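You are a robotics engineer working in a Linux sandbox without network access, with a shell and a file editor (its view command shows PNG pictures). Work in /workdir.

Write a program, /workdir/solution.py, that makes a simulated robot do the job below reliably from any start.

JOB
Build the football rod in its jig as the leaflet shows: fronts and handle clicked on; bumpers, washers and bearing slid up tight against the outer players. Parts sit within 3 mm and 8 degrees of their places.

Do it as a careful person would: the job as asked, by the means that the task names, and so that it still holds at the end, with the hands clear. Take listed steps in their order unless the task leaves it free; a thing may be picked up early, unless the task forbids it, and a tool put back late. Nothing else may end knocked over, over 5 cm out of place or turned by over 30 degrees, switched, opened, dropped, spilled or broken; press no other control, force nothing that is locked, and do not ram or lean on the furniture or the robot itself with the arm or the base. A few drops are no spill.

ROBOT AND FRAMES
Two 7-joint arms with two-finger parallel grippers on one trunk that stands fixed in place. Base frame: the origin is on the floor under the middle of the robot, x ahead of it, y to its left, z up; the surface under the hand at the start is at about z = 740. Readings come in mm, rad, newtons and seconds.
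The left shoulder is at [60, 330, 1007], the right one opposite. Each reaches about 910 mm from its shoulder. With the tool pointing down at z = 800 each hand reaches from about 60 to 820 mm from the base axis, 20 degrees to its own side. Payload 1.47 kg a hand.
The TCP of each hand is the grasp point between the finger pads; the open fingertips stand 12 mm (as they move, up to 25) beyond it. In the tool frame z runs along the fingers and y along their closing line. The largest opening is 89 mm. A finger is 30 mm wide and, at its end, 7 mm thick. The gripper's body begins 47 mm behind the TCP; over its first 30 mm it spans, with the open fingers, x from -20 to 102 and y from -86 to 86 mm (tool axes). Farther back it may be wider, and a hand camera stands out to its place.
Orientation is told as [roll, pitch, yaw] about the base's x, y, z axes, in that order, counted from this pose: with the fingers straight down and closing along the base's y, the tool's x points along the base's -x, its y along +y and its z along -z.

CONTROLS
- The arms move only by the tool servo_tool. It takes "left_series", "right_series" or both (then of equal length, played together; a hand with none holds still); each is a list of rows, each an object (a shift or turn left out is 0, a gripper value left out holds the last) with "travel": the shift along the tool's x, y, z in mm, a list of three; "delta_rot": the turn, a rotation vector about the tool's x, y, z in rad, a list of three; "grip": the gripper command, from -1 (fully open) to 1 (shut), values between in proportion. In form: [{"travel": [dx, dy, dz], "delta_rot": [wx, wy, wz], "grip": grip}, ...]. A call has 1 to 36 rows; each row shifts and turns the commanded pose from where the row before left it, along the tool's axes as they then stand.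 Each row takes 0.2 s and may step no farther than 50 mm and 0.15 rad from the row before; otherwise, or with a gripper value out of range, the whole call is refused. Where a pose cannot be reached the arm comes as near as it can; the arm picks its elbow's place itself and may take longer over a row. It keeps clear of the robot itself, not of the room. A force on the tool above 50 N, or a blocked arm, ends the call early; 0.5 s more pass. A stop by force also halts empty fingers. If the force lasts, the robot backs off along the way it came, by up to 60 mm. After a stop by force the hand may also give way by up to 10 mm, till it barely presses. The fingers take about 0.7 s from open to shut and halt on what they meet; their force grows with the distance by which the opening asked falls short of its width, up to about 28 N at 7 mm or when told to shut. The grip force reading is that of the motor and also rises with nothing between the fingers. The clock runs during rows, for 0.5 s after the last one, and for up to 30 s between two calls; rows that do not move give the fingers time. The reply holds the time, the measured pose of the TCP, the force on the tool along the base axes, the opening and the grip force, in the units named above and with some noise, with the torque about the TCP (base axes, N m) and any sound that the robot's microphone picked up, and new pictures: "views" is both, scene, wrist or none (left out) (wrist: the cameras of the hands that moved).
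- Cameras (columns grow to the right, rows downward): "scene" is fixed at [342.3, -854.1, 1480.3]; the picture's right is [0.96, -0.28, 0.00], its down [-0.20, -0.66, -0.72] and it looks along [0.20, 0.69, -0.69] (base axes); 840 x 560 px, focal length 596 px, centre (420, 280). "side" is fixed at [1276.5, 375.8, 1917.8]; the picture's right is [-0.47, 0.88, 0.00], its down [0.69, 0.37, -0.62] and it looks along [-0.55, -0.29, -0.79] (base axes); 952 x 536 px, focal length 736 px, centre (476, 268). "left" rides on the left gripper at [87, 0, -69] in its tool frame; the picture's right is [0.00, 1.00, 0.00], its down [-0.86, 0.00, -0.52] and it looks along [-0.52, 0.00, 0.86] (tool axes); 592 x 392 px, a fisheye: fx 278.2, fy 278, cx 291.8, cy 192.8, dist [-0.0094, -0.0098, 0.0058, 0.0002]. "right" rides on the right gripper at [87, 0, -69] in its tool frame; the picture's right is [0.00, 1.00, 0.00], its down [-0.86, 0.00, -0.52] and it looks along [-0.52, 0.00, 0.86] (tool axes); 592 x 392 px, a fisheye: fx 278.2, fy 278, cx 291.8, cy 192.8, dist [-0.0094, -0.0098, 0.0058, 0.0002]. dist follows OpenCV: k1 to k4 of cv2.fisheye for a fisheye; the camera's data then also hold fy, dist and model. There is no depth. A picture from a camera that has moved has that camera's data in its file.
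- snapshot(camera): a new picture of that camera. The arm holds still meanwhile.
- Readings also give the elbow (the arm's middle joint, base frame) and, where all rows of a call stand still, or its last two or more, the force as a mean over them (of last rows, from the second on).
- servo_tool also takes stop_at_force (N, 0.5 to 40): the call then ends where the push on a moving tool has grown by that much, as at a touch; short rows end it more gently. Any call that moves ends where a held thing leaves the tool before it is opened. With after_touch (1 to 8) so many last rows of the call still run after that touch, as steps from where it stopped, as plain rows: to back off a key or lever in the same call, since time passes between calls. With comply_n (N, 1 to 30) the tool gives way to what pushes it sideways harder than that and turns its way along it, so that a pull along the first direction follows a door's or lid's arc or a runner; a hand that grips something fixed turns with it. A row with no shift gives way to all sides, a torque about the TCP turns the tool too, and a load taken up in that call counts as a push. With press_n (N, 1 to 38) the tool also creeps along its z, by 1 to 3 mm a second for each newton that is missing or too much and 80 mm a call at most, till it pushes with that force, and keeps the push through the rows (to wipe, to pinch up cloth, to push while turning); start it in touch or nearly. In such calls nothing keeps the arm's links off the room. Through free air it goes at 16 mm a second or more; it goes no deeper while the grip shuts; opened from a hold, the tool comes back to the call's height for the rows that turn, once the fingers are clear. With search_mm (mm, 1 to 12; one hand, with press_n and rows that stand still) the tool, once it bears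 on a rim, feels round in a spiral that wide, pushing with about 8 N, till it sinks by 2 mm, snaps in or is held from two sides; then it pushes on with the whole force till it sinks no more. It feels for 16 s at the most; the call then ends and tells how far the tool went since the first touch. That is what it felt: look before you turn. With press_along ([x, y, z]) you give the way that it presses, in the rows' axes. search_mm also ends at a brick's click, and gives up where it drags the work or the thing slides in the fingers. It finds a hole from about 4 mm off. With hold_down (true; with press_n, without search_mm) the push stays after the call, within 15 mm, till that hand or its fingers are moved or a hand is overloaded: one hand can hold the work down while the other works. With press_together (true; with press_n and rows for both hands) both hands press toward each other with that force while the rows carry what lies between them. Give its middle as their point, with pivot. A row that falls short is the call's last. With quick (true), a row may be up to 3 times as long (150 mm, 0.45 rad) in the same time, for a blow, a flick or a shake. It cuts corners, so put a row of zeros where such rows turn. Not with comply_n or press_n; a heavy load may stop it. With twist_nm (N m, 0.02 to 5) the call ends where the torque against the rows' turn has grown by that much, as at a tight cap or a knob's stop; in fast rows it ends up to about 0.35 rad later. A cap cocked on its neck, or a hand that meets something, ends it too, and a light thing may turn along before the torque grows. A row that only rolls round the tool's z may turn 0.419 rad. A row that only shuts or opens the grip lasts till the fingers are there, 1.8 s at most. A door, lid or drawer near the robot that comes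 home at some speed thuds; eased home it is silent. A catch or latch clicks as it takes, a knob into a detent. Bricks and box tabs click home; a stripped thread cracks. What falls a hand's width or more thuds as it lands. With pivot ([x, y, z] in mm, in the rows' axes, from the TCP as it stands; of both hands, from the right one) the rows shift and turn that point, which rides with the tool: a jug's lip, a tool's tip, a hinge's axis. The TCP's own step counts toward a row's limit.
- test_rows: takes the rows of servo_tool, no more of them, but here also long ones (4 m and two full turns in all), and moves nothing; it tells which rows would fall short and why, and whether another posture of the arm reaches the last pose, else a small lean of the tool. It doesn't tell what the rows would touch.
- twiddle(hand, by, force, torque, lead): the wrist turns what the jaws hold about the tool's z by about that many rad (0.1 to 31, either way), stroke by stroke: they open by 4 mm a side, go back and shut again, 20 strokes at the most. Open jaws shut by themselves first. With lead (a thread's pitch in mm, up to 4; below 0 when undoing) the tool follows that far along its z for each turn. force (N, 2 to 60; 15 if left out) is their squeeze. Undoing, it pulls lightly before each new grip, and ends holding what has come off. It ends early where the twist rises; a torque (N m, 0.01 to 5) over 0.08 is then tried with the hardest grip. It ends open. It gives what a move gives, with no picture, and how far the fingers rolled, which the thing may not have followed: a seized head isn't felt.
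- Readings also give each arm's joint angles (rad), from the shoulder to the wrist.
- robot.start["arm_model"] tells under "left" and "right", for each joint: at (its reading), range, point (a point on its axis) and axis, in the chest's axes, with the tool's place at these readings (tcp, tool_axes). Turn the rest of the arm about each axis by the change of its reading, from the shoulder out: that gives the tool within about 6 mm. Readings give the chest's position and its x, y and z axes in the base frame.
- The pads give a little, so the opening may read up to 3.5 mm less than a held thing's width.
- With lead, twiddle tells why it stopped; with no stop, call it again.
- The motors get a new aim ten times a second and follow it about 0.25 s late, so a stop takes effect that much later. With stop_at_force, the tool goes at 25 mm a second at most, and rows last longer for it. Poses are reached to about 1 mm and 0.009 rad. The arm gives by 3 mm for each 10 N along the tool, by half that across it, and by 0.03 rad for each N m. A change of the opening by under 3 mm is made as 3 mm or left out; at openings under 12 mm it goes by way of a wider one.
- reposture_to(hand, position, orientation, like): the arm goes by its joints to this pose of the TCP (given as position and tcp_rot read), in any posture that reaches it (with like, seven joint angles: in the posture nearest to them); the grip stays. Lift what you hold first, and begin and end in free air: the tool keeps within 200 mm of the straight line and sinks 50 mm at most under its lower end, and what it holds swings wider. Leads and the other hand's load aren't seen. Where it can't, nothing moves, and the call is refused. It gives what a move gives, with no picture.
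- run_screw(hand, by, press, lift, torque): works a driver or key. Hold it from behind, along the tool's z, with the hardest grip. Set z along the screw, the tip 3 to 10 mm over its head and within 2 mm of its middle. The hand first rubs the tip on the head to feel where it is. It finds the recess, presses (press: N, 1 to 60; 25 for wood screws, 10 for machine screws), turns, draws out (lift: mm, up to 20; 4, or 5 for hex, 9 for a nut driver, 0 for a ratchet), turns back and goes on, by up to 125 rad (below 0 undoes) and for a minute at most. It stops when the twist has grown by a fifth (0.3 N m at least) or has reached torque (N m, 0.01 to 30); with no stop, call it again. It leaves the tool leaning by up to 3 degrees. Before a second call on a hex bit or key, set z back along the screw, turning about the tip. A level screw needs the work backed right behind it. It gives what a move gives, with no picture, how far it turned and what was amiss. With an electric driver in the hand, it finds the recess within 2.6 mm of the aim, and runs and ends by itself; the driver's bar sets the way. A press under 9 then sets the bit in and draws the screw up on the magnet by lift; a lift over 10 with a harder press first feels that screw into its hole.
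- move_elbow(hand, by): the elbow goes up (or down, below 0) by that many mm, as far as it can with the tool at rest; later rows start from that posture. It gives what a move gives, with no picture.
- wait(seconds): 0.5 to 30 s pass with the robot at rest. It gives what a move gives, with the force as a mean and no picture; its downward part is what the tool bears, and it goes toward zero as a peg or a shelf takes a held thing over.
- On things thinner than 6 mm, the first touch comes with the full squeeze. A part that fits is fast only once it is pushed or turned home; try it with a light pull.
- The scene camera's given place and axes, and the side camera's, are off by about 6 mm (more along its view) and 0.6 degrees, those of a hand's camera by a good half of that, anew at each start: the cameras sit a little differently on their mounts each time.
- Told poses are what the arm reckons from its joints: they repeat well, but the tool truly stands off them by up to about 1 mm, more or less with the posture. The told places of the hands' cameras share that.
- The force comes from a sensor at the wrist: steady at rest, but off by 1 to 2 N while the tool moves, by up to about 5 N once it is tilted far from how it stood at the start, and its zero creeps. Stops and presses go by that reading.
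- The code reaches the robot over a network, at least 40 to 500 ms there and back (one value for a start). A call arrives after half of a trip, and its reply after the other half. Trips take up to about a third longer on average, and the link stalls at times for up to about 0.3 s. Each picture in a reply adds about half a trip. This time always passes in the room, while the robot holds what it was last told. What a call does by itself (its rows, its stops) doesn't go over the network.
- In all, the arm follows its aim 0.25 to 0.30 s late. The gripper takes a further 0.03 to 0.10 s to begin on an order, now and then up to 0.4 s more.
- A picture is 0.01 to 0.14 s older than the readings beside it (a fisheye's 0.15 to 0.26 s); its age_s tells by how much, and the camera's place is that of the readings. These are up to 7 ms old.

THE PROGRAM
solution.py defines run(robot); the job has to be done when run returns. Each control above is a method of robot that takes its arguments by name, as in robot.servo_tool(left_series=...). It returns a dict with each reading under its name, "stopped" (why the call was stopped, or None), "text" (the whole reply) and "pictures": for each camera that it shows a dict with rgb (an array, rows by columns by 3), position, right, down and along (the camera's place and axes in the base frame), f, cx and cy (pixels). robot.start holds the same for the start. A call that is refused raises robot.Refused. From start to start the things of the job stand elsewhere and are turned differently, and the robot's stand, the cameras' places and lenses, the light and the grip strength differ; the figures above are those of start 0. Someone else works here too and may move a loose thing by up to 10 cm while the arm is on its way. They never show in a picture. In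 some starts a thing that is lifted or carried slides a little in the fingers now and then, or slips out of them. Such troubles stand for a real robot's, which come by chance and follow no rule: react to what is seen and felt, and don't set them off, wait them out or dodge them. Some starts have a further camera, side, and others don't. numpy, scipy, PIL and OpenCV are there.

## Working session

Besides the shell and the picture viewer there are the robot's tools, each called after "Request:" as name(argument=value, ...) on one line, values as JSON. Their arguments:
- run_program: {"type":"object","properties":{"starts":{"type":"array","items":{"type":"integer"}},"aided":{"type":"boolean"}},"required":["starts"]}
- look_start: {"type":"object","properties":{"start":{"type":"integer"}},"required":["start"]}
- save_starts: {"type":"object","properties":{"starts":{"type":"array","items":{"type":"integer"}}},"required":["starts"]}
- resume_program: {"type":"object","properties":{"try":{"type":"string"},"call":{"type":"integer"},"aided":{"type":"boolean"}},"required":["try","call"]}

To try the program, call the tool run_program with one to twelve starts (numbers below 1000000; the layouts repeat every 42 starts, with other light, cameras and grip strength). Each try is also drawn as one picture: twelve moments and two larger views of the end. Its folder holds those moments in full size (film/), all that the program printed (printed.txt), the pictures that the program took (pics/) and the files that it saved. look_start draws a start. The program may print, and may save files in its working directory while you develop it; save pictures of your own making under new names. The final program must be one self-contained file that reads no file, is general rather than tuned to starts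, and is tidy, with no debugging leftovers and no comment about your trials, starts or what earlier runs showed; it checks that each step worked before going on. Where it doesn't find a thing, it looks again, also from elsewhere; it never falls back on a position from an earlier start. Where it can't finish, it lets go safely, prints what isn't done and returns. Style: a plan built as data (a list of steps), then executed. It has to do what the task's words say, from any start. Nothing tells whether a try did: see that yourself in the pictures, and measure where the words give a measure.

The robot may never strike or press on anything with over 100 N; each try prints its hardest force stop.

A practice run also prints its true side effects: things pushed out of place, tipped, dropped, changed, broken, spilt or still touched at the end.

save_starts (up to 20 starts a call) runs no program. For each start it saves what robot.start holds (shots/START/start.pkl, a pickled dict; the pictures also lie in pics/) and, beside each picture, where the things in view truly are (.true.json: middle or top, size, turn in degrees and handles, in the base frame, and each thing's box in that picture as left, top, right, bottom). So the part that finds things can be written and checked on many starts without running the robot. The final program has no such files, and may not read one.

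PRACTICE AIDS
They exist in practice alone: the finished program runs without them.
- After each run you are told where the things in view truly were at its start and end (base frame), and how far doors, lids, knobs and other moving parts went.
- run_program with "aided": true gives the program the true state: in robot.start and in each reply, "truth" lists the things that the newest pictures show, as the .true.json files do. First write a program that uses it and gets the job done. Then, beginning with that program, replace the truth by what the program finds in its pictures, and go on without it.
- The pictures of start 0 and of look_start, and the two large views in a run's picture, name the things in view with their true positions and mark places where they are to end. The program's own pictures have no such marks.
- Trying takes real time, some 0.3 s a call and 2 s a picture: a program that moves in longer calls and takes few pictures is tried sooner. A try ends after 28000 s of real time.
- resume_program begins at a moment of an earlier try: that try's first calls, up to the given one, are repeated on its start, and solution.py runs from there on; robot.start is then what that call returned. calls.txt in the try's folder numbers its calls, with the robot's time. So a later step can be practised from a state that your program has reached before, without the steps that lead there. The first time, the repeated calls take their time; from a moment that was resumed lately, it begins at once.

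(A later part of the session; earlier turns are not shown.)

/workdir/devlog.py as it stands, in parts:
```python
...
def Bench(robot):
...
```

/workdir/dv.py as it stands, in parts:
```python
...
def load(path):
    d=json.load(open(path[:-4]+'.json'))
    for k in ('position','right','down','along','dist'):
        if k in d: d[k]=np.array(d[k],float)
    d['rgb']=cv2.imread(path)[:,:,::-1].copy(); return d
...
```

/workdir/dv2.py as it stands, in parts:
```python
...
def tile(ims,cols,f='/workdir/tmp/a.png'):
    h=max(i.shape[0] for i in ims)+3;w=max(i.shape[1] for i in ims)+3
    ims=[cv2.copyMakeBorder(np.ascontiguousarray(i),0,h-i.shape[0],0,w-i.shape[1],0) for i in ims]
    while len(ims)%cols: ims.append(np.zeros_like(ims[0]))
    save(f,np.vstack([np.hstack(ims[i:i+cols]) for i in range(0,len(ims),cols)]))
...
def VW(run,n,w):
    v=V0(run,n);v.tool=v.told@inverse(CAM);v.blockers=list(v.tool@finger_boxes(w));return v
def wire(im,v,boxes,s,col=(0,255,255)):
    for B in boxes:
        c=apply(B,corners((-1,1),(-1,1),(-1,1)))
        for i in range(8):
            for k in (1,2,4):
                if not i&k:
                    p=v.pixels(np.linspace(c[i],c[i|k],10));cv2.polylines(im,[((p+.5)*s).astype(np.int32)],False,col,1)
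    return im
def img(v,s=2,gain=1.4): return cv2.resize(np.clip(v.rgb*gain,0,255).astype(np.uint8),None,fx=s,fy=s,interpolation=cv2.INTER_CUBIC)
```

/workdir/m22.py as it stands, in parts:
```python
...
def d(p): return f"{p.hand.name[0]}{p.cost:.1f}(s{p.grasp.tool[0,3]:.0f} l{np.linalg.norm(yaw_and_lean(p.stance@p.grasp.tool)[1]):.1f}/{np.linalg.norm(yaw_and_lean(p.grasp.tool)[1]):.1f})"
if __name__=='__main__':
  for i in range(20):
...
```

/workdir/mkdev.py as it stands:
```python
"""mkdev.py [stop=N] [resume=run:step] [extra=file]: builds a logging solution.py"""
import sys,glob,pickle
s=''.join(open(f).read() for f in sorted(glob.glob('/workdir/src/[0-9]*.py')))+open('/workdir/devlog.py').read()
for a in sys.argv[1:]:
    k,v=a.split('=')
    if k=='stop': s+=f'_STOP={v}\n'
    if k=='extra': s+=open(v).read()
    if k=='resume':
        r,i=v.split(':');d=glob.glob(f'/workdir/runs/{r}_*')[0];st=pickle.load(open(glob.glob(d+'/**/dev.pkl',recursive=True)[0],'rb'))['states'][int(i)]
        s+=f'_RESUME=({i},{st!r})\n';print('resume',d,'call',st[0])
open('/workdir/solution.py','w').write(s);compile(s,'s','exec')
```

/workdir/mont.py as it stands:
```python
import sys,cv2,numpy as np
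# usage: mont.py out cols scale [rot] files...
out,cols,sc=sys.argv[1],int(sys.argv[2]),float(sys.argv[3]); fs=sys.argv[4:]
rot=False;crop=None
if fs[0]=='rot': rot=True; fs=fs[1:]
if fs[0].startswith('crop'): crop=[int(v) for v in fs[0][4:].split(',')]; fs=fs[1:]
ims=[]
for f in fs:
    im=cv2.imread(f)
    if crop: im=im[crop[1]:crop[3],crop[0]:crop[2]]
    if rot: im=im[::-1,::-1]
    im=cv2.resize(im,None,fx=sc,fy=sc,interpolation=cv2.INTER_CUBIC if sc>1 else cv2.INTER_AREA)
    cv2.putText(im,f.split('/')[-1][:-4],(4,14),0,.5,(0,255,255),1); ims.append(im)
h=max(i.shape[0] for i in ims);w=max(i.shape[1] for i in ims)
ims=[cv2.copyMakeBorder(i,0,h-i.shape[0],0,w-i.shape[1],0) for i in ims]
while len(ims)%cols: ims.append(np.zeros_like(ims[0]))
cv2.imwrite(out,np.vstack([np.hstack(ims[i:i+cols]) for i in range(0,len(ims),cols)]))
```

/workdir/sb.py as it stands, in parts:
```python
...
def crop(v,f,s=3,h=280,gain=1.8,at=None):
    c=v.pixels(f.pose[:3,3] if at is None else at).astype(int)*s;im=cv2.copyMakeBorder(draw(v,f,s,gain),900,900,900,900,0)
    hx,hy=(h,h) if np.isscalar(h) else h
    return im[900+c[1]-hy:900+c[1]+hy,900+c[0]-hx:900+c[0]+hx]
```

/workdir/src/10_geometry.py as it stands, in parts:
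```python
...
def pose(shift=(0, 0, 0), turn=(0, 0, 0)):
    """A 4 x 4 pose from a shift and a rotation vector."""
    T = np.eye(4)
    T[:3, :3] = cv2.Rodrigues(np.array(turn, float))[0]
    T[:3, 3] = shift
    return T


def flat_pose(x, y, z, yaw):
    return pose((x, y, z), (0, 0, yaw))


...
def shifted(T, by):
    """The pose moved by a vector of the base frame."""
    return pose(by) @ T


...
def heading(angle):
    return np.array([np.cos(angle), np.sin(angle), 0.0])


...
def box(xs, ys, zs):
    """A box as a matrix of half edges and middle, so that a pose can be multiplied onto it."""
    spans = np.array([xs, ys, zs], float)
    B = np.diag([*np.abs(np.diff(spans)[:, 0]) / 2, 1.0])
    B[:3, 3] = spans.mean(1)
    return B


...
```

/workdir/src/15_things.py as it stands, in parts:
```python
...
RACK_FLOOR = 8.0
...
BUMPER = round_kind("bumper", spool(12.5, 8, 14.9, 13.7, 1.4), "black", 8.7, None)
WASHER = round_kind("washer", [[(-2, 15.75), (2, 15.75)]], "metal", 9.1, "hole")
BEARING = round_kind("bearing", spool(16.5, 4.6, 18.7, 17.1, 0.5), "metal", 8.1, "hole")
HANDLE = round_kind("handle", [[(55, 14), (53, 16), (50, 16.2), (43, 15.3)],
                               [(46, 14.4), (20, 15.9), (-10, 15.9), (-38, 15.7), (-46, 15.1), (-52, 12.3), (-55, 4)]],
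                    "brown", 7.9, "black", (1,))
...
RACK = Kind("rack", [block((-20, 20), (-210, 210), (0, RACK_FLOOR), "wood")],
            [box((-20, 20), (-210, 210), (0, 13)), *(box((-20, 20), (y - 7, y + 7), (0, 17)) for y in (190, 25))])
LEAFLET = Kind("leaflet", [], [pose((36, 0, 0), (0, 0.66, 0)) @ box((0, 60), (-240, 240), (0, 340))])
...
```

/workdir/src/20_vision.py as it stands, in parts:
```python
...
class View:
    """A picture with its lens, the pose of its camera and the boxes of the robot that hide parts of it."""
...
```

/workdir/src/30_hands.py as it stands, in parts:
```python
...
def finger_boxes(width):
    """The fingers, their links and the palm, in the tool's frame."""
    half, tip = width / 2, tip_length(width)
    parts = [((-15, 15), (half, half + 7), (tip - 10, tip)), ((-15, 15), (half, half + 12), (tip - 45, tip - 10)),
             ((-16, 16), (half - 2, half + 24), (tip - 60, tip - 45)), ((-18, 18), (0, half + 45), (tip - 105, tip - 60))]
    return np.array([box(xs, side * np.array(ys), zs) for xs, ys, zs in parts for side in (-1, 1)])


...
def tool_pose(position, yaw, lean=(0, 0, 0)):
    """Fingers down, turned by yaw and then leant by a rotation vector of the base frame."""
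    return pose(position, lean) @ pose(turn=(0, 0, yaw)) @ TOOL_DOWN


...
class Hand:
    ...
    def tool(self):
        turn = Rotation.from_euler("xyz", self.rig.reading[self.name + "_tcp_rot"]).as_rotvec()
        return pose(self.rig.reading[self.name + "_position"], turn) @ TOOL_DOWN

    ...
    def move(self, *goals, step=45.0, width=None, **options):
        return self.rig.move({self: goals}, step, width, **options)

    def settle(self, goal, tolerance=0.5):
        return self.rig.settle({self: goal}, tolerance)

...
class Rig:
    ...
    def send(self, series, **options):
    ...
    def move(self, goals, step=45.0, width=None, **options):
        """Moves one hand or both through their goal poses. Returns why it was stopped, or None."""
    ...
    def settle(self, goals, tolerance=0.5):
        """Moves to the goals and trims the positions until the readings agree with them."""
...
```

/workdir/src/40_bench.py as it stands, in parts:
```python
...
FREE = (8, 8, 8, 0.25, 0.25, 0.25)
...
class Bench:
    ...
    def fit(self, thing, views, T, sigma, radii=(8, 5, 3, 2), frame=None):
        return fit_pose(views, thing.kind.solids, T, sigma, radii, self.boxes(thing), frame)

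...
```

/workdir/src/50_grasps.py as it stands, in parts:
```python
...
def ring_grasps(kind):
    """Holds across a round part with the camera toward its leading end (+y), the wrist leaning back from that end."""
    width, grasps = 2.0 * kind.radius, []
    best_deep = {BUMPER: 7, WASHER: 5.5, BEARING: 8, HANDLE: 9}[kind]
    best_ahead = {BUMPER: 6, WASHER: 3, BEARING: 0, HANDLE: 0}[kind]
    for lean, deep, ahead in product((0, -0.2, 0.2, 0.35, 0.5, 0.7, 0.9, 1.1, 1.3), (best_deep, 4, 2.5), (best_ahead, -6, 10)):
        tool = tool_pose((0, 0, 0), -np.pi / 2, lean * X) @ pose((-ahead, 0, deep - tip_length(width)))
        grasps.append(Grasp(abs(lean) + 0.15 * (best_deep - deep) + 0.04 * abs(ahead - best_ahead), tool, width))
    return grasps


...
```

View /workdir/runs/013_start1/film.png

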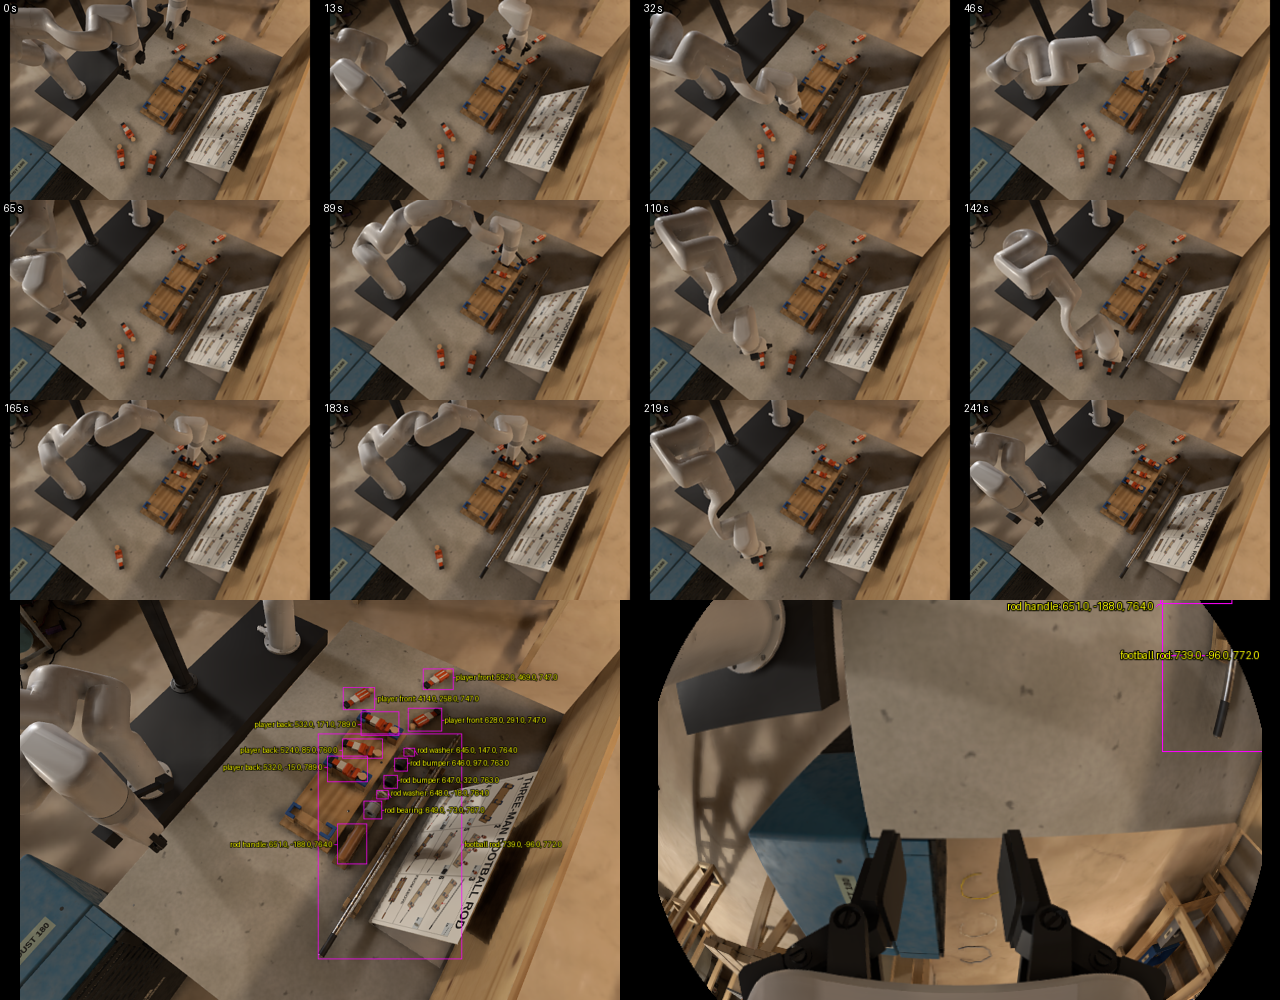

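```bash
cd /workdir; P=runs/013_start1/pics; python mont.py tmp/a.png 2 0.9 $P/050_right.png $P/053_right.png $P/067_right.png $P/081_right.png
```

```text
(no output)
```

View /workdir/tmp/a.png

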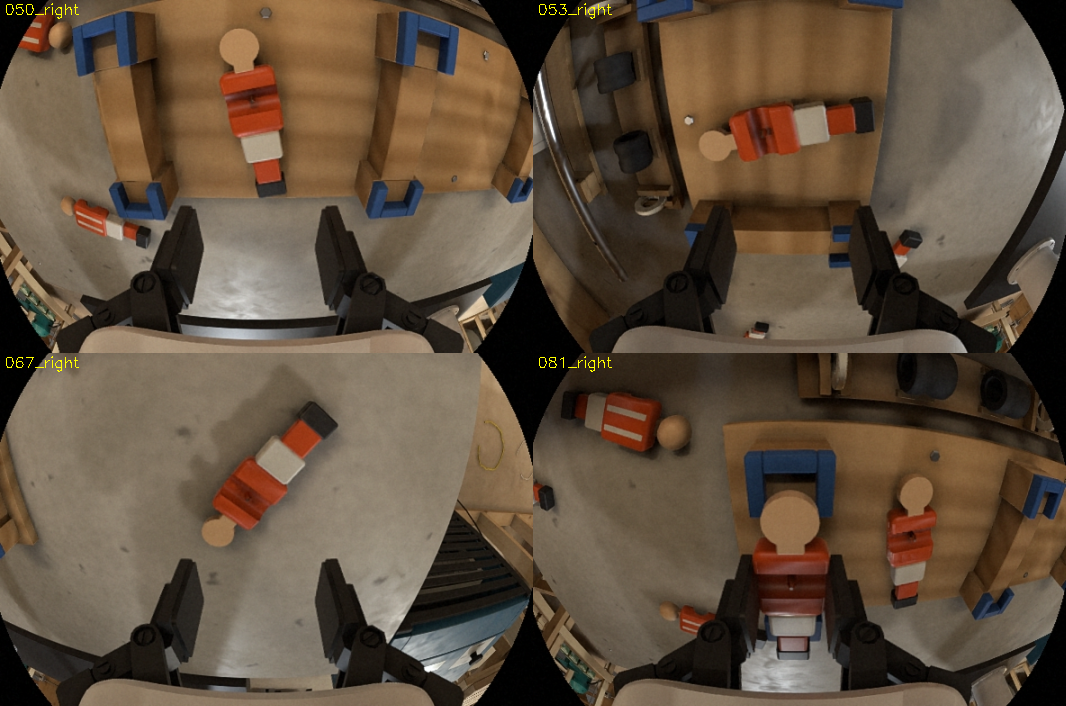

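```bash
cd /workdir; cat > tmp/x1.py <<'E'
def _exp(robot):
    b=Bench(robot);h=b.rig.right;rig=b.rig
    h.aim=h.tool;h.yaw=-np.pi
    def tr():
        rig.reading.update(robot.snapshot(camera='right'));print('   truth',[(t['centre'],t['yaw'],t['tilt']) for t in rig.reading['truth'] if 'back' in t['name'] and t['centre'][1]>150], rig.reading['right_moment'])
    def at(dx,dy,z=820): return tool_pose((541.3+dx,171.4+dy,z),-np.pi)
    for mode in ('search','circle','plain','comply'):
        for dx,dy in ((-1.2,0),(1.5,1.5),(0,-2.2)):
            print(mode,dx,dy)
            h.move(at(dx,dy,826));h.settle(at(dx,dy),.6)
            if mode=='search': rig.send({h:[{}]*2},press_n=8,search_mm=3)
            if mode=='circle':
                pts=[np.zeros(3)]*5+[min(.25*i,2.2)*heading(i*.8) for i in range(24)]+[np.zeros(3)]*3
                rig.send({h:[{'travel':(q-p).tolist()} for p,q in zip(pts,pts[1:])]},press_n=3)
            if mode=='plain': h.move(shifted(h.aim,-14*Z),step=2.5,stop_at_force=12)
            if mode=='comply': h.move(shifted(h.aim,-14*Z),step=1.0,comply_n=1,stop_at_force=8)
            h.aim=h.tool;tr()
            h.move(shifted(h.aim,10*Z))
    print(rig.reading['text'])
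_run=_exp
E
python mkdev.py resume=013:6 extra=tmp/x1.py; sed -n 58,66p runs/013*/calls.txt
```

```text
resume /workdir/runs/013_start1 call 27
58 145.0 s servo_tool
59 146.6 s servo_tool
60 148.2 s servo_tool
61 156.0 s servo_tool
62 157.0 s servo_tool
63 157.3 s snapshot
64 160.5 s servo_tool
65 161.4 s servo_tool
66 162.2 s servo_tool
```

Request:
resume_program(try="013_start1", call=62, aided=true)

```text
start 1: the program ran to its end; ended at 285 s after 79 calls; force stops 0; side effects: fb back is still touched; picture: runs/014_start1/film.png
truly, at the start (base frame, mm): player back middle [659.0, -424.0, 747.0], turned 19.0 degrees; player back middle [516.0, -483.0, 747.0], turned 46.0 degrees; player back middle [472.0, -366.0, 747.0], turned -111.0 degrees; football rod middle [739.0, -96.0, 772.0], turned 179.0 degrees; rod washer middle [645.0, 147.0, 764.0], turned -179.0 degrees; rod bumper middle [646.0, 97.0, 763.0], turned -179.0 degrees; rod bumper middle [647.0, 32.0, 763.0], turned -179.0 degrees; rod washer middle [648.0, -18.0, 764.0], turned -179.0 degrees; rod bearing middle [649.0, -73.0, 767.0], turned -179.0 degrees; player front middle [628.0, 291.0, 747.0], turned 156.0 degrees; player front middle [414.0, 258.0, 747.0], turned -20.0 degrees; player front middle [592.0, 469.0, 747.0], turned -20.0 degrees; rod handle middle [651.0, -188.0, 764.0], turned -179.0 degrees; fittings rack middle [648.0, -43.0, 749.0], turned -89.0 degrees
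truly, at the end (base frame, mm): player back middle [532.0, 170.0, 801.0], turned -90.0 degrees; player back middle [511.0, -490.0, 748.0], turned 50.0 degrees; player back middle [524.0, 85.0, 760.0], turned -79.0 degrees; football rod middle [739.0, -96.0, 772.0], turned 179.0 degrees; rod washer middle [645.0, 147.0, 764.0], turned -179.0 degrees; rod bumper middle [646.0, 97.0, 763.0], turned -179.0 degrees; rod bumper middle [647.0, 32.0, 763.0], turned -179.0 degrees; rod washer middle [648.0, -18.0, 764.0], turned -179.0 degrees; rod bearing middle [649.0, -73.0, 767.0], turned -179.0 degrees; player front middle [628.0, 291.0, 747.0], turned 156.0 degrees; player front middle [414.0, 258.0, 747.0], turned -20.0 degrees; player front middle [592.0, 469.0, 747.0], turned -20.0 degrees; rod handle middle [651.0, -188.0, 764.0], turned -179.0 degrees; fittings rack middle [648.0, -43.0, 749.0], turned -89.0 degrees; rod rest middle [739.0, -96.0, 756.0], turned -91.0 degrees; football rod leaflet middle [883.0, -122.0, 873.0], turned -90.0 degrees
28.1 F=[-0.4, 0.4, -1.0] 
    #91 269s r n=15 saf p=[541.0, 171.5, 807.7] yaw=3.14 lean=[-0.  0.] w=34.0 g=27.6 F=[-0.7, -0.3, 1.4] 
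   truth [([532.0, 171.0, 790.0], -90.0, 1)] [-0.13, -0.06, 0.02]
    #93 270s r n=1  p=[540.2, 171.2, 816.4] yaw=3.14 lean=[-0.  0.] w=34.0 g=27.8 F=[-0.3, 0.5, -1.6] 
comply 1.5 1.5
    #94 270s r n=1  p=[543.1, 172.8, 825.0] yaw=3.14 lean=[-0.  0.] w=34.0 g=27.8 F=[-0.1, 0.4, -1.0] 
    #95 271s r n=1  p=[543.0, 172.9, 819.8] yaw=3.14 lean=[0. 0.] w=34.0 g=27.7 F=[-0.2, 0.2, -0.7] 
    #96 274s r n=15 saf p=[542.9, 172.4, 812.5] yaw=-3.14 lean=[-0.    0.02] w=34.0 g=28.1 F=[-0.7, -0.6, 0.0] ['stopped in row 13 (right hand): the force on the tool changed by as much as was asked; the commanded pose now ']
   truth [([534.0, 172.0, 795.0], -90.0, 2)] [-0.1, 0.03, 0.04]
    #98 275s r n=1  p=[543.1, 172.3, 822.6] yaw=-3.14 lean=[-0.    0.01] w=34.0 g=28.0 F=[-0.3, 0.4, -1.0] 
comply 0 -2.2
    #99 276s r n=1  p=[541.3, 169.7, 826.5] yaw=-3.14 lean=[-0. -0.] w=34.0 g=28.1 F=[-0.3, 0.4, -1.0] 
    #100 277s r n=1  p=[541.6, 169.7, 820.3] yaw=-3.14 lean=[ 0. -0.] w=34.0 g=28.0 F=[-0.3, 0.3, -0.7] 
    #101 278s r n=1  p=[541.6, 169.7, 820.5] yaw=-3.14 lean=[ 0. -0.] w=34.0 g=27.5 F=[-0.2, 0.4, -0.9] 
    #102 279s r n=1  p=[540.8, 169.3, 819.4] yaw=-3.14 lean=[ 0. -0.] w=34.0 g=27.7 F=[-0.4, 0.5, -0.9] 
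    #103 280s r n=1  p=[541.3, 168.4, 820.3] yaw=-3.14 lean=[ 0. -0.] w=34.0 g=27.2 F=[-0.4, 0.4, -0.9] 
    #104 283s r n=15 saf p=[541.4, 170.6, 808.1] yaw=3.14 lean=[0.   0.02] w=34.0 g=27.2 F=[-3.4, -0.1, 3.0] 
   truth [([532.0, 170.0, 791.0], -90.0, 2)] [-0.11, -0.1, -0.01]
    #106 285s r n=1  p=[541.5, 170.5, 817.8] yaw=3.14 lean=[0.   0.02] w=34.0 g=28.1 F=[-0.1, 0.3, -1.0] 
time_s: 284.9
left_position: [329.7, 479.9, 1000.1]
left_tcp_rot: [-0.002, 0.0, 1.573]
left_wrist_force: [0.2, -0.4, -0.6]
left_moment: [0.05, 0.03, -0.01]
left_width: 88.8
left_grip_force: 0.0
left_joint angles: [0.632, -0.962, -0.81, 2.423, -0.637, 1.511, -1.436]
left_elbow: [-95.0, 490.0, 1204.0]
right_position: [541.5, 170.5, 817.8]
right_tcp_rot: [-0.002, -0.018, 3.138]
right_wrist_force: [-0.1, 0.3, -1.0]
right_moment: [-0.04, -0.03, 0.0]
right_width: 34.0
right_grip_force: 28.1
right_joint angles: [0.922, 1.011, -0.241, 0.955, 0.232, 1.21, 0.71]
right_elbow: [236.1, -118.1, 1119.9]
right joints allow a turn about the tool's z of: [2.443, -4.014]
chest position: [0.0, -0.0, 1007.0]
chest axes: [[1.0, 0.0, 0.0], [0.0, 1.0, 0.0], [0.0, 0.0, 1.0]]
```

```bash
cd /workdir; grep -v "n=1 " runs/014*/printed.txt | head -45 | sed -e 's/yaw=[-0-9.]* //' -e 's/w=34.0 g=[0-9.]* //' | cut -c1-330
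```

```text
search -1.2 0
    #33 179s r n=2 saf p=[541.4, 170.9, 808.2] lean=[ 0.   -0.01] w=34.4 g=28.3 F=[2.9, 2.7, 6.1] ['the right tool went since the first touch: [0.3, -0.1, -0.6]']
   truth [([532.0, 170.0, 789.0], -90.0, 0)] [-0.16, -0.04, 1.07]
search 1.5 1.5
    #38 185s r n=2 saf p=[541.7, 171.1, 808.2] lean=[-0.   -0.01] F=[-0.5, 0.4, 0.2] ['the right tool went since the first touch: [-1.7, -1.3, -6.1]', 'stopped in row 2 (right hand): it sank and bears again, or is held from two sides; the commanded pose is now t']
   truth [([532.0, 170.0, 789.0], -90.0, 0)] [-0.08, -0.06, 0.0]
search 0 -2.2
    #43 206s r n=2 saf p=[540.1, 170.5, 807.5] lean=[ 0.02 -0.02] F=[1.5, 10.3, 5.1] ['the right tool went since the first touch: [-1.2, -0.5, -0.9]']
   truth [([532.0, 170.0, 790.0], -90.0, 1)] [0.05, -0.06, 0.35]
circle -1.2 0
    #48 216s r n=31 saf p=[540.5, 171.0, 807.6] lean=[ 0. -0.] F=[0.6, 0.3, 1.9] 
   truth [([532.0, 170.0, 790.0], -90.0, 0)] [-0.05, -0.12, 0.02]
circle 1.5 1.5
    #56 227s r n=31 saf p=[541.2, 171.5, 807.8] lean=[-0.  0.] F=[-5.5, -4.6, 2.0] 
   truth [([532.0, 171.0, 790.0], -90.0, 1)] [-0.08, -0.05, 0.1]
circle 0 -2.2
    #63 238s r n=31 saf p=[541.2, 170.5, 807.3] lean=[ 0. -0.] F=[0.2, 2.8, 1.6] 
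   truth [([532.0, 170.0, 789.0], -90.0, 0)] [0.01, -0.03, 0.04]
plain -1.2 0
    #69 244s r n=6 saf p=[540.6, 171.2, 807.8] lean=[0. 0.] F=[0.0, -0.2, 0.0] ['stopped in row 6 (right hand): the force on the tool changed by as much as was asked; the commanded pose now l']
   truth [([532.0, 170.0, 790.0], -90.0, 1)] [-0.03, -0.08, 0.01]
plain 1.5 1.5
    #77 251s r n=6 saf p=[543.5, 172.6, 813.6] lean=[0.   0.01] F=[-0.5, -0.2, -0.5] ['stopped in row 6 (right hand): the force on the tool changed by as much as was asked; the commanded pose now l']
   truth [([535.0, 172.0, 796.0], -90.0, 2)] [-0.02, -0.04, 0.03]
plain 0 -2.2
    #83 258s r n=6 saf p=[540.9, 170.4, 807.6] lean=[-0. -0.] F=[-1.5, 2.7, 1.5] 
   truth [([532.0, 170.0, 790.0], -90.0, 1)] [-0.04, -0.07, -0.02]
comply -1.2 0
    #91 269s r n=15 saf p=[541.0, 171.5, 807.7] lean=[-0.  0.] F=[-0.7, -0.3, 1.4] 
   truth [([532.0, 171.0, 790.0], -90.0, 1)] [-0.13, -0.06, 0.02]
comply 1.5 1.5
    #96 274s r n=15 saf p=[542.9, 172.4, 812.5] lean=[-0.    0.02] F=[-0.7, -0.6, 0.0] ['stopped in row 13 (right hand): the force on the tool changed by as much as was asked; the commanded pose now ']
   truth [([534.0, 172.0, 795.0], -90.0, 2)] [-0.1, 0.03, 0.04]
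comply 0 -2.2
    #104 283s r n=15 saf p=[541.4, 170.6, 808.1] lean=[0.   0.02] F=[-3.4, -0.1, 3.0] 
   truth [([532.0, 170.0, 791.0], -90.0, 2)] [-0.11, -0.1, -0.01]
time_s: 284.9
left_position: [329.7, 479.9, 1000.1]
left_tcp_rot: [-0.002, 0.0, 1.573]
left_wrist_force: [0.2, -0.4, -0.6]
left_moment: [0.05, 0.03, -0.01]
left_width: 88.8
left_grip_force: 0.0
left_joint angles: [0.632, -0.962, -0.81, 2.423, -0.637, 1.511, -1.436]
left_elbow: [-95.0, 490.0, 1204.0]
```

```bash
cd /workdir; for r in 009 010 011 012; do echo $r; ls runs/${r}_start0/pics/*.png | xargs -n1 basename | tr '\n' ' '; echo; done; cat sb.py | head -60; python - <<'E'
import json
for t in json.load(open('shots/0/pics/000_scene.true.json'))if isinstance(json.load(open('shots/0/pics/000_scene.true.json')),list) else json.load(open('shots/0/pics/000_scene.true.json')).values(): print(t)
E
```

```text
009
154_left.png 163_left.png 172_left.png 185_left.png 193_left.png 197_left.png 207_left.png 218_left.png 226_left.png 230_left.png 240_left.png 
010
249_left.png 258_left.png 265_left.png 273_left.png 277_left.png 305_left.png 308_left.png 311_left.png 319_right.png 326_right.png 333_right.png 336_right.png 339_right.png 342_right.png 347_left.png 355_left.png 359_left.png 376_left.png 379_left.png 382_left.png 387_right.png 393_right.png 396_right.png 399_right.png 402_right.png 405_right.png 412_right.png 418_right.png 421_right.png 449_right.png 452_right.png 455_right.png 459_right.png 466_right.png 472_right.png 487_right.png 494_right.png 496_right.png 
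011
152_left.png 158_left.png 162_left.png 174_left.png 188_left.png 195_left.png 199_left.png 211_left.png 224_left.png 233_left.png 237_left.png 247_left.png 256_left.png 263_left.png 265_left.png 268_left.png 280_left.png 283_left.png 286_left.png 291_right.png 297_right.png 299_right.png 306_right.png 319_right.png 323_right.png 326_right.png 333_left.png 339_left.png 342_left.png 348_left.png 354_left.png 357_left.png 360_left.png 366_right.png 373_right.png 375_right.png 379_right.png 387_right.png 390_right.png 393_right.png 399_right.png 407_right.png 409_right.png 415_right.png 433_right.png 436_right.png 439_right.png 442_right.png 446_right.png 448_right.png 452_right.png 478_right.png 481_right.png 483_right.png 
012
445_right.png 454_right.png 456_right.png 460_right.png 466_right.png 468_right.png 472_right.png 478_right.png 480_right.png 482_scene.png 
"""shape bundle: refine shape parameters on many views"""
from dv2 import *
def support(solid,n): return (n@solid.points.T).max(1)
def bundle(build,theta,free,obs,iters=4,radius=3,prior=1.5):
    # obs: list of dict(view,name,T,sig,others)
    theta=dict(theta)
    for it in range(iters):
        rows=[];rhs=[];cache={}
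        N=len(free)+6*len(obs)
        ag=[]
        for k,o in enumerate(obs):
            if o['name'] not in cache:
                cache[o['name']]=[build(o['name'],theta)]+[build(o['name'],{**theta,f:theta[f]+.2}) for f in free]
            S=cache[o['name']];v=o['view']
            o.setdefault('T0',o['T'])
            f=fit_pose([v],S[0],o['T0'],o['sig'],(8,5,3,2),o.get('others',()),o['T0']);o['fit']=f;T=f.pose;ag.append(round(f.agreement,2))
            e=model_edges(v,S[0],T,o.get('others',()),2.);pts,pix,acr,w=match_edges(v,e,T,radius)
            n=e[2];miss=np.sum((v.pixels(apply(T,pts))-pix)*acr,1)
            ppm=np.sum((v.pixels(apply(T,pts+.1*n))-v.pixels(apply(T,pts)))*acr,1)*10
            own=np.argmin([np.abs(support(s,n)-np.sum(pts*n,1))+np.maximum((pts@s.planes[:,:3].T+s.planes[:,3]).max(1),0)+(0 if s.colour else 9) for s in S[0]],0)
            A=np.zeros((len(pts),N))
            for j in range(len(free)):
                for i in set(own):
                    m=own==i;A[m,j]=(support(S[j+1][i],n[m])-support(S[0][i],n[m]))/.2*ppm[m]
            for j in range(6):
                d=np.zeros(6);d[j]=1e-3
                A[:,len(free)+6*k+j]=np.sum((v.pixels(apply(T@pose(d[:3],d[3:]),pts))-v.pixels(apply(T,pts)))*acr,1)*1e3
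            ww=np.sqrt(.3*w/(1+(miss/1.5)**2)**2)
            rows.append(A*ww[:,None]);rhs.append(-miss*ww)
            P=np.zeros((6,N));sig=np.maximum(o['sig'],1e-4);P[range(6),len(free)+6*k+np.arange(6)]=1/sig;rows.append(P);rhs.append(-f.x/sig)
        P=np.zeros((len(free),N));P[:,:len(free)]=np.eye(len(free))/prior;rows.append(P);rhs.append(np.zeros(len(free)))
        A=np.vstack(rows);x=np.linalg.lstsq(A,np.concatenate(rhs),rcond=None)[0];sd=np.sqrt(np.diag(np.linalg.inv(A.T@A)))
        print(it,ag)
        for j,f in enumerate(free): theta[f]+=x[j]
    print({f:(round(float(theta[f]),2),round(float(sd[j]),2)) for j,f in enumerate(free)})
    return theta
def crop(v,f,s=3,h=280,gain=1.8,at=None):
    c=v.pixels(f.pose[:3,3] if at is None else at).astype(int)*s;im=cv2.copyMakeBorder(draw(v,f,s,gain),900,900,900,900,0)
    hx,hy=(h,h) if np.isscalar(h) else h
    return im[900+c[1]-hy:900+c[1]+hy,900+c[0]-hx:900+c[0]+hx]
0.0
[{'name': 'player back', 'centre': [746.0, -385.0, 747.0], 'size': [34.0, 120.0, 15.0], 'yaw': 106.0, 'tilt': 0, 'foot_top_z': [740.0, 755.0], 'box': [553, 343, 618, 387]}, {'name': 'player back', 'centre': [517.0, -341.0, 747.0], 'size': [34.0, 120.0, 15.0], 'yaw': -123.0, 'tilt': 0, 'foot_top_z': [740.0, 755.0], 'box': [393, 362, 473, 394]}, {'name': 'player back', 'centre': [548.0, -515.0, 747.0], 'size': [34.0, 120.0, 15.0], 'yaw': 50.0, 'tilt': 0, 'foot_top_z': [740.0, 755.0], 'box': [452, 452, 542, 503]}, {'name': 'football rod', 'centre': [740.0, -70.0, 772.0], 'size': [16.0, 16.0, 740.0], 'yaw': -179.0, 'tilt': 90, 'foot_top_z': [764.0, 780.0], 'box': [437, 128, 609, 387]}, {'name': 'rod washer', 'centre': [640.0, 98.0, 764.0], 'size': [32.0, 32.0, 4.0], 'yaw': -180.0, 'tilt': 90, 'foot_top_z': [747.0, 781.0], 'box': [418, 183, 434, 195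]}, {'name': 'rod bumper', 'centre': [640.0, 48.0, 763.0], 'size': [30.0, 30.0, 25.0], 'yaw': -180.0, 'tilt': 90, 'foot_top_z': [747.0, 779.0], 'box': [425, 196, 442, 215]}, {'name': 'rod bumper', 'centre': [640.0, -17.0, 763.0], 'size': [30.0, 30.0, 25.0], 'yaw': -180.0, 'tilt': 90, 'foot_top_z': [747.0, 779.0], 'box': [435, 215, 453, 235]}, {'name': 'rod washer', 'centre': [640.0, -67.0, 764.0], 'size': [32.0, 32.0, 4.0], 'yaw': -180.0, 'tilt': 90, 'foot_top_z': [747.0, 781.0], 'box': [444, 234, 461, 246]}, {'name': 'rod bearing', 'centre': [640.0, -122.0, 767.0], 'size': [38.0, 38.0, 33.0], 'yaw': -180.0, 'tilt': 90, 'foot_top_z': [747.0, 787.0], 'box': [450, 245, 476, 273]}, {'name': 'player front', 'centre': [501.0, 346.0, 747.0], 'size': [34.0, 120.0, 14.0], 'yaw': 167.0, 'tilt': 0, 'foot_top_z': [740.0, 754.0], 'box': [329, 129, 345, 162]}, {'name': 'player front', 'centre': [635.0, 265.0, 747.0], 'size': [34.0, 120.0, 14.0], 'yaw': -30.0, 'tilt': 0, 'foot_top_z': [740.0, 754.0], 'box': [394, 140, 413, 169]}, {'name': 'player front', 'centre': [636.0, 369.0, 747.0], 'size': [34.0, 120.0, 14.0], 'yaw': 80.0, 'tilt': 0, 'foot_top_z': [740.0, 754.0], 'box': [366, 125, 417, 138]}, {'name': 'rod handle', 'centre': [640.0, -237.0, 764.0], 'size': [32.0, 32.0, 110.0], 'yaw': -180.0, 'tilt': 90, 'foot_top_z': [747.0, 781.0], 'box': [466, 277, 505, 335]}, {'name': 'fittings rack', 'centre': [639.0, -92.0, 749.0], 'size': [420.0, 40.0, 18.0], 'yaw': -90.0, 'tilt': 0, 'foot_top_z': [740.0, 758.0], 'box': [414, 190, 510, 347]}, {'name': 'rod rest', 'centre': [739.0, -70.0, 756.0], 'size': [500.0, 40.0, 33.0], 'yaw': -89.0, 'tilt': 0, 'foot_top_z': [740.0, 773.0], 'box': [449, 159, 574, 341]}]
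```

```bash
cd /workdir; P=runs/011_start0/pics; python mont.py tmp/a.png 4 0.5 $P/256_left.png $P/263_left.png $P/333_left.png $P/339_left.png $P/291_right.png $P/366_right.png $P/373_right.png $P/399_right.png $P/407_right.png $P/442_right.png $P/446_right.png $P/448_right.png
```

```text
(no output)
```

View /workdir/tmp/a.png

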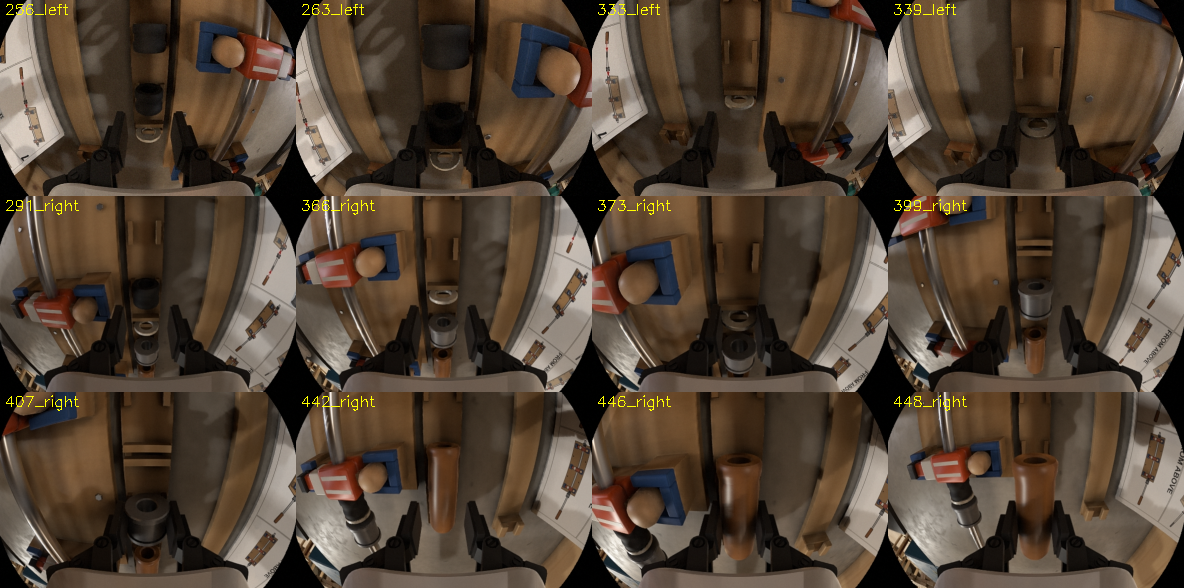

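```bash
cd /workdir; cat > m23.py <<'E'
from dv2 import *
R=flat_pose(639.5,-92,740,0.003)
B=[box((-20,20),(-210,210),(0,8))]
for y in (190,25): B+=[box((-15,15),(y+s*2.6,y+s*6.6),(8,18)) for s in(-1,1)]
for y,h,x in ((140,12,13),(75,12,13),(-30,15,15),(-145,45,14)): B+=[box((s*(x-2),s*(x+2)),(y-h,y+h),(8,14)) for s in(-1,1)]
ims=[]
for r,n,w,c in (('011',339,40,(296,150)),('011',373,40,(296,150)),('011',407,40,(296,120)),('011',448,32,(296,110)),('012',460,40,(296,150)),('012',472,40,(296,150))):
    v=VW(r,n,w);im=wire(img(v,3,2.2),v,R@np.array(B),3)
    ims.append(im[max(c[1]*3-300,0):c[1]*3+300,c[0]*3-190:c[0]*3+190])
tile(ims[:4],4)
E
python m23.py
```

```text
(no output)
```

View /workdir/tmp/a.png

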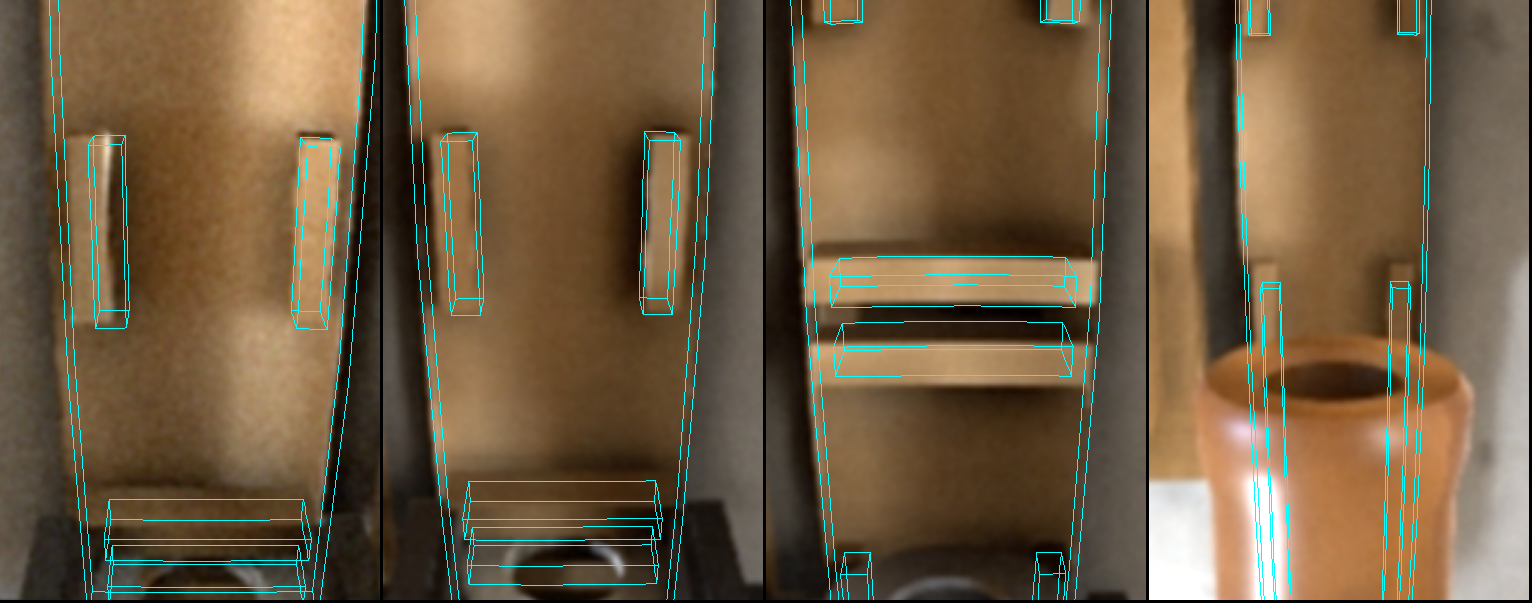

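```bash
cd /workdir; python - <<'E'
import re
p='src/15_things.py';s=open(p).read()
s=s.replace('''            [box((-20, 20), (-210, 210), (0, 13)), *(box((-20, 20), (y - 7, y + 7), (0, 17)) for y in (190, 25))])''',
'''            [box((-20, 20), (-210, 210), (0, RACK_FLOOR)), *(box((-18, 18), (y - 7.5, y + 7.5), (0, 18)) for y in (190, 25)),
             *(box((-17, 17), (y - half, y + half), (0, 13.5)) for y, half in ((140, 12), (75, 12), (-30, 16), (-145, 52)))])''')
open(p,'w').write(s)
p='src/50_grasps.py';s=open(p).read()
s=s.replace("best_deep = {BUMPER: 7, WASHER: 5.5, BEARING: 8, HANDLE: 9}[kind]","best_deep = {BUMPER: 7, WASHER: 5, BEARING: 8, HANDLE: 9}[kind]")
s=s.replace("(best_deep, 4, 2.5), (best_ahead, -6, 10)):","(best_deep, 4, 2.5), (best_ahead, -6, -9, -12, 10)):")
open(p,'w').write(s)
E
sed -i 's/^def d(p): .*/def d(p):\n    y,l=yaw_and_lean(p.stance@p.grasp.tool);r=inverse(p.grasp.tool)[:3,3]\n    return f"{p.hand.name[0]}{p.cost:.1f}"+(f"(s{p.grasp.tool[0,3]:.0f} l{np.linalg.norm(l):.1f})" if p.thing.kind in (BACK,FRONT) else f"(a{r[0]:.0f} d{tip_length(p.grasp.width)-r[2]:.0f} l{l[0]:.1f},{l[1]:.1f})" if p.cost>.7 else "")/' m22.py; python m22.py | sed 's/.*|/|/'
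```

```text
| l0.3 r0.3 l0.4 r0.4 r0.3 r0.4 1s
| l0.3 r0.3 l0.4 r0.4 r0.3 r0.4 1s
| l0.3 r1.7(a-12 d7 l0.7,-0.0) l0.4 r1.4(a3 d2 l0.3,-0.0) r0.5 r0.4 1s
| l0.3 r0.3 l0.4 r0.5 r0.3 r0.4 1s
| l0.3 r0.3 l0.5 r0.5 r0.3 r0.4 1s
| l0.3 r0.8(a10 d7 l0.2,-0.0) l0.4 r0.5 r0.3 r0.4 1s
| l0.3 r2.4(a-12 d4 l0.5,0.1) l0.4 r0.5 r0.3 r0.6 1s
| l0.3 r0.8(a6 d7 l0.2,0.0) l0.4 r0.5 r0.3 r0.4 1s
| l0.3 r1.0(a6 d4 l0.2,0.0) l0.4 r0.5 r0.3 r0.4 1s
| l0.3 r2.2(a-12 d4 l0.5,-0.1) l0.4 r2.0(a-12 d2 l0.7,0.0) r0.5 r0.4 1s
| l0.3 r0.3 l0.4 r0.4 r0.3 r0.4 1s
| l0.3 r0.3 l0.4 r0.5 r0.3 r0.4 1s
| l0.3 RELAYl0.3 l0.5 RELAYl1.4(a3 d2 l-0.0,0.1) r0.8(a-0 d8 l0.5,0.0) r0.4 3s
| l0.3 r2.5(a-9 d4 l0.9,0.0) l0.4 r1.4(a3 d2 l0.3,0.0) r0.5 r0.4 1s
| l0.3 r0.8(a10 d7 l0.2,-0.0) l0.4 r0.5 r0.3 r0.4 1s
| l0.3 r2.3(a-9 d4 l0.7,-0.0) l0.4 r1.8(a-12 d2 l0.5,-0.0) r0.5 r0.4 1s
| l0.3 r1.4(a10 d4 l0.2,-0.2) l0.4 r0.9(a3 d2 l0.2,-0.0) r0.3 r0.4 1s
| l0.3 r0.3 l0.4 r0.4 r0.3 r0.4 1s
| l0.3 r1.9(a-12 d7 l0.9,0.0) l0.4 r1.8(a-12 d2 l0.5,0.0) r0.5 r0.4 1s
| l0.3 r0.8(a6 d7 l0.2,0.0) l0.6 r0.5 r0.3 r0.4 1s
```

```bash
cd /workdir; cat > rv.py <<'E'
"""views of a run by call number"""
from dv2 import *
class _R: pass
class Run:
    def __init__(s,r):
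        s.d=glob.glob(f'/workdir/runs/{r}_*')[0];s.p=pickle.load(open(glob.glob(s.d+'/**/dev.pkl',recursive=True)[0],'rb'))
        fs=sorted((f for f in glob.glob(s.d+'/pics/*.png') if not f.split('/')[-1].startswith('000')),key=lambda f:int(f.split('/')[-1].split('_')[0]))
        s.v={v[0]:(f,v) for f,v in zip(fs[-len(s.p['views']):],s.p['views'])}
    def view(s,n):
        f,(n,name,w,tool,mount,bal,things,held)=s.v[n];v=View(load(f),bal,mount,tool@finger_boxes(w));v.tool=tool;v.held=held;v.file=f;return v
    def bench(s,n):
        r=_R();r.start=pickle.load(open('/workdir/shots/0/start.pkl','rb'));b=Bench(r)
        for t,(k,p) in zip([*b.parts,b.jig,b.rack,b.rest,b.leaflet],s.v[n][1][6]): t.pose=p
        return b
    def show(s,ns,cols=3,sc=1,gain=1.3): tile([cv2.putText(img(s.view(n),sc,gain),str(n),(5,16),0,.6,(255,255,0),1) for n in ns],cols)
if __name__=='__main__':
    import sys;Run(sys.argv[1]).show([int(a) for a in sys.argv[4:]],int(sys.argv[2]),float(sys.argv[3]))
E
cat > m24.py <<'E'
from rv import *
np.set_printoptions(suppress=True,precision=2)
r=Run('013');b=r.bench(38);vs=[r.view(38),r.view(40)];th=[t for t in b.players if t.pose is None][0]
ims=[]
for T in (flat_pose(524,85,752,np.radians(11)),flat_pose(524,85,766,np.radians(11))@pose(turn=np.pi*X)):
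    f=b.fit(th,vs,T,FREE,(12,8,5,3,2,2));print(f.agreement,f.count,f.x)
    ims+=[crop(v,f,3,(230,230),1.2) for v in vs]
tile(ims,4)
E
python m24.py
```

```text
0.7840236686390533 338 [-0.76  1.   -1.96 -0.01  0.01  0.  ]Traceback (most recent call last):
  File "/workdir/m24.py", line 7, in <module>
    ims+=[crop(v,f,3,(230,230),1.2) for v in vs]
          ^^^^
NameError: name 'crop' is not defined
```

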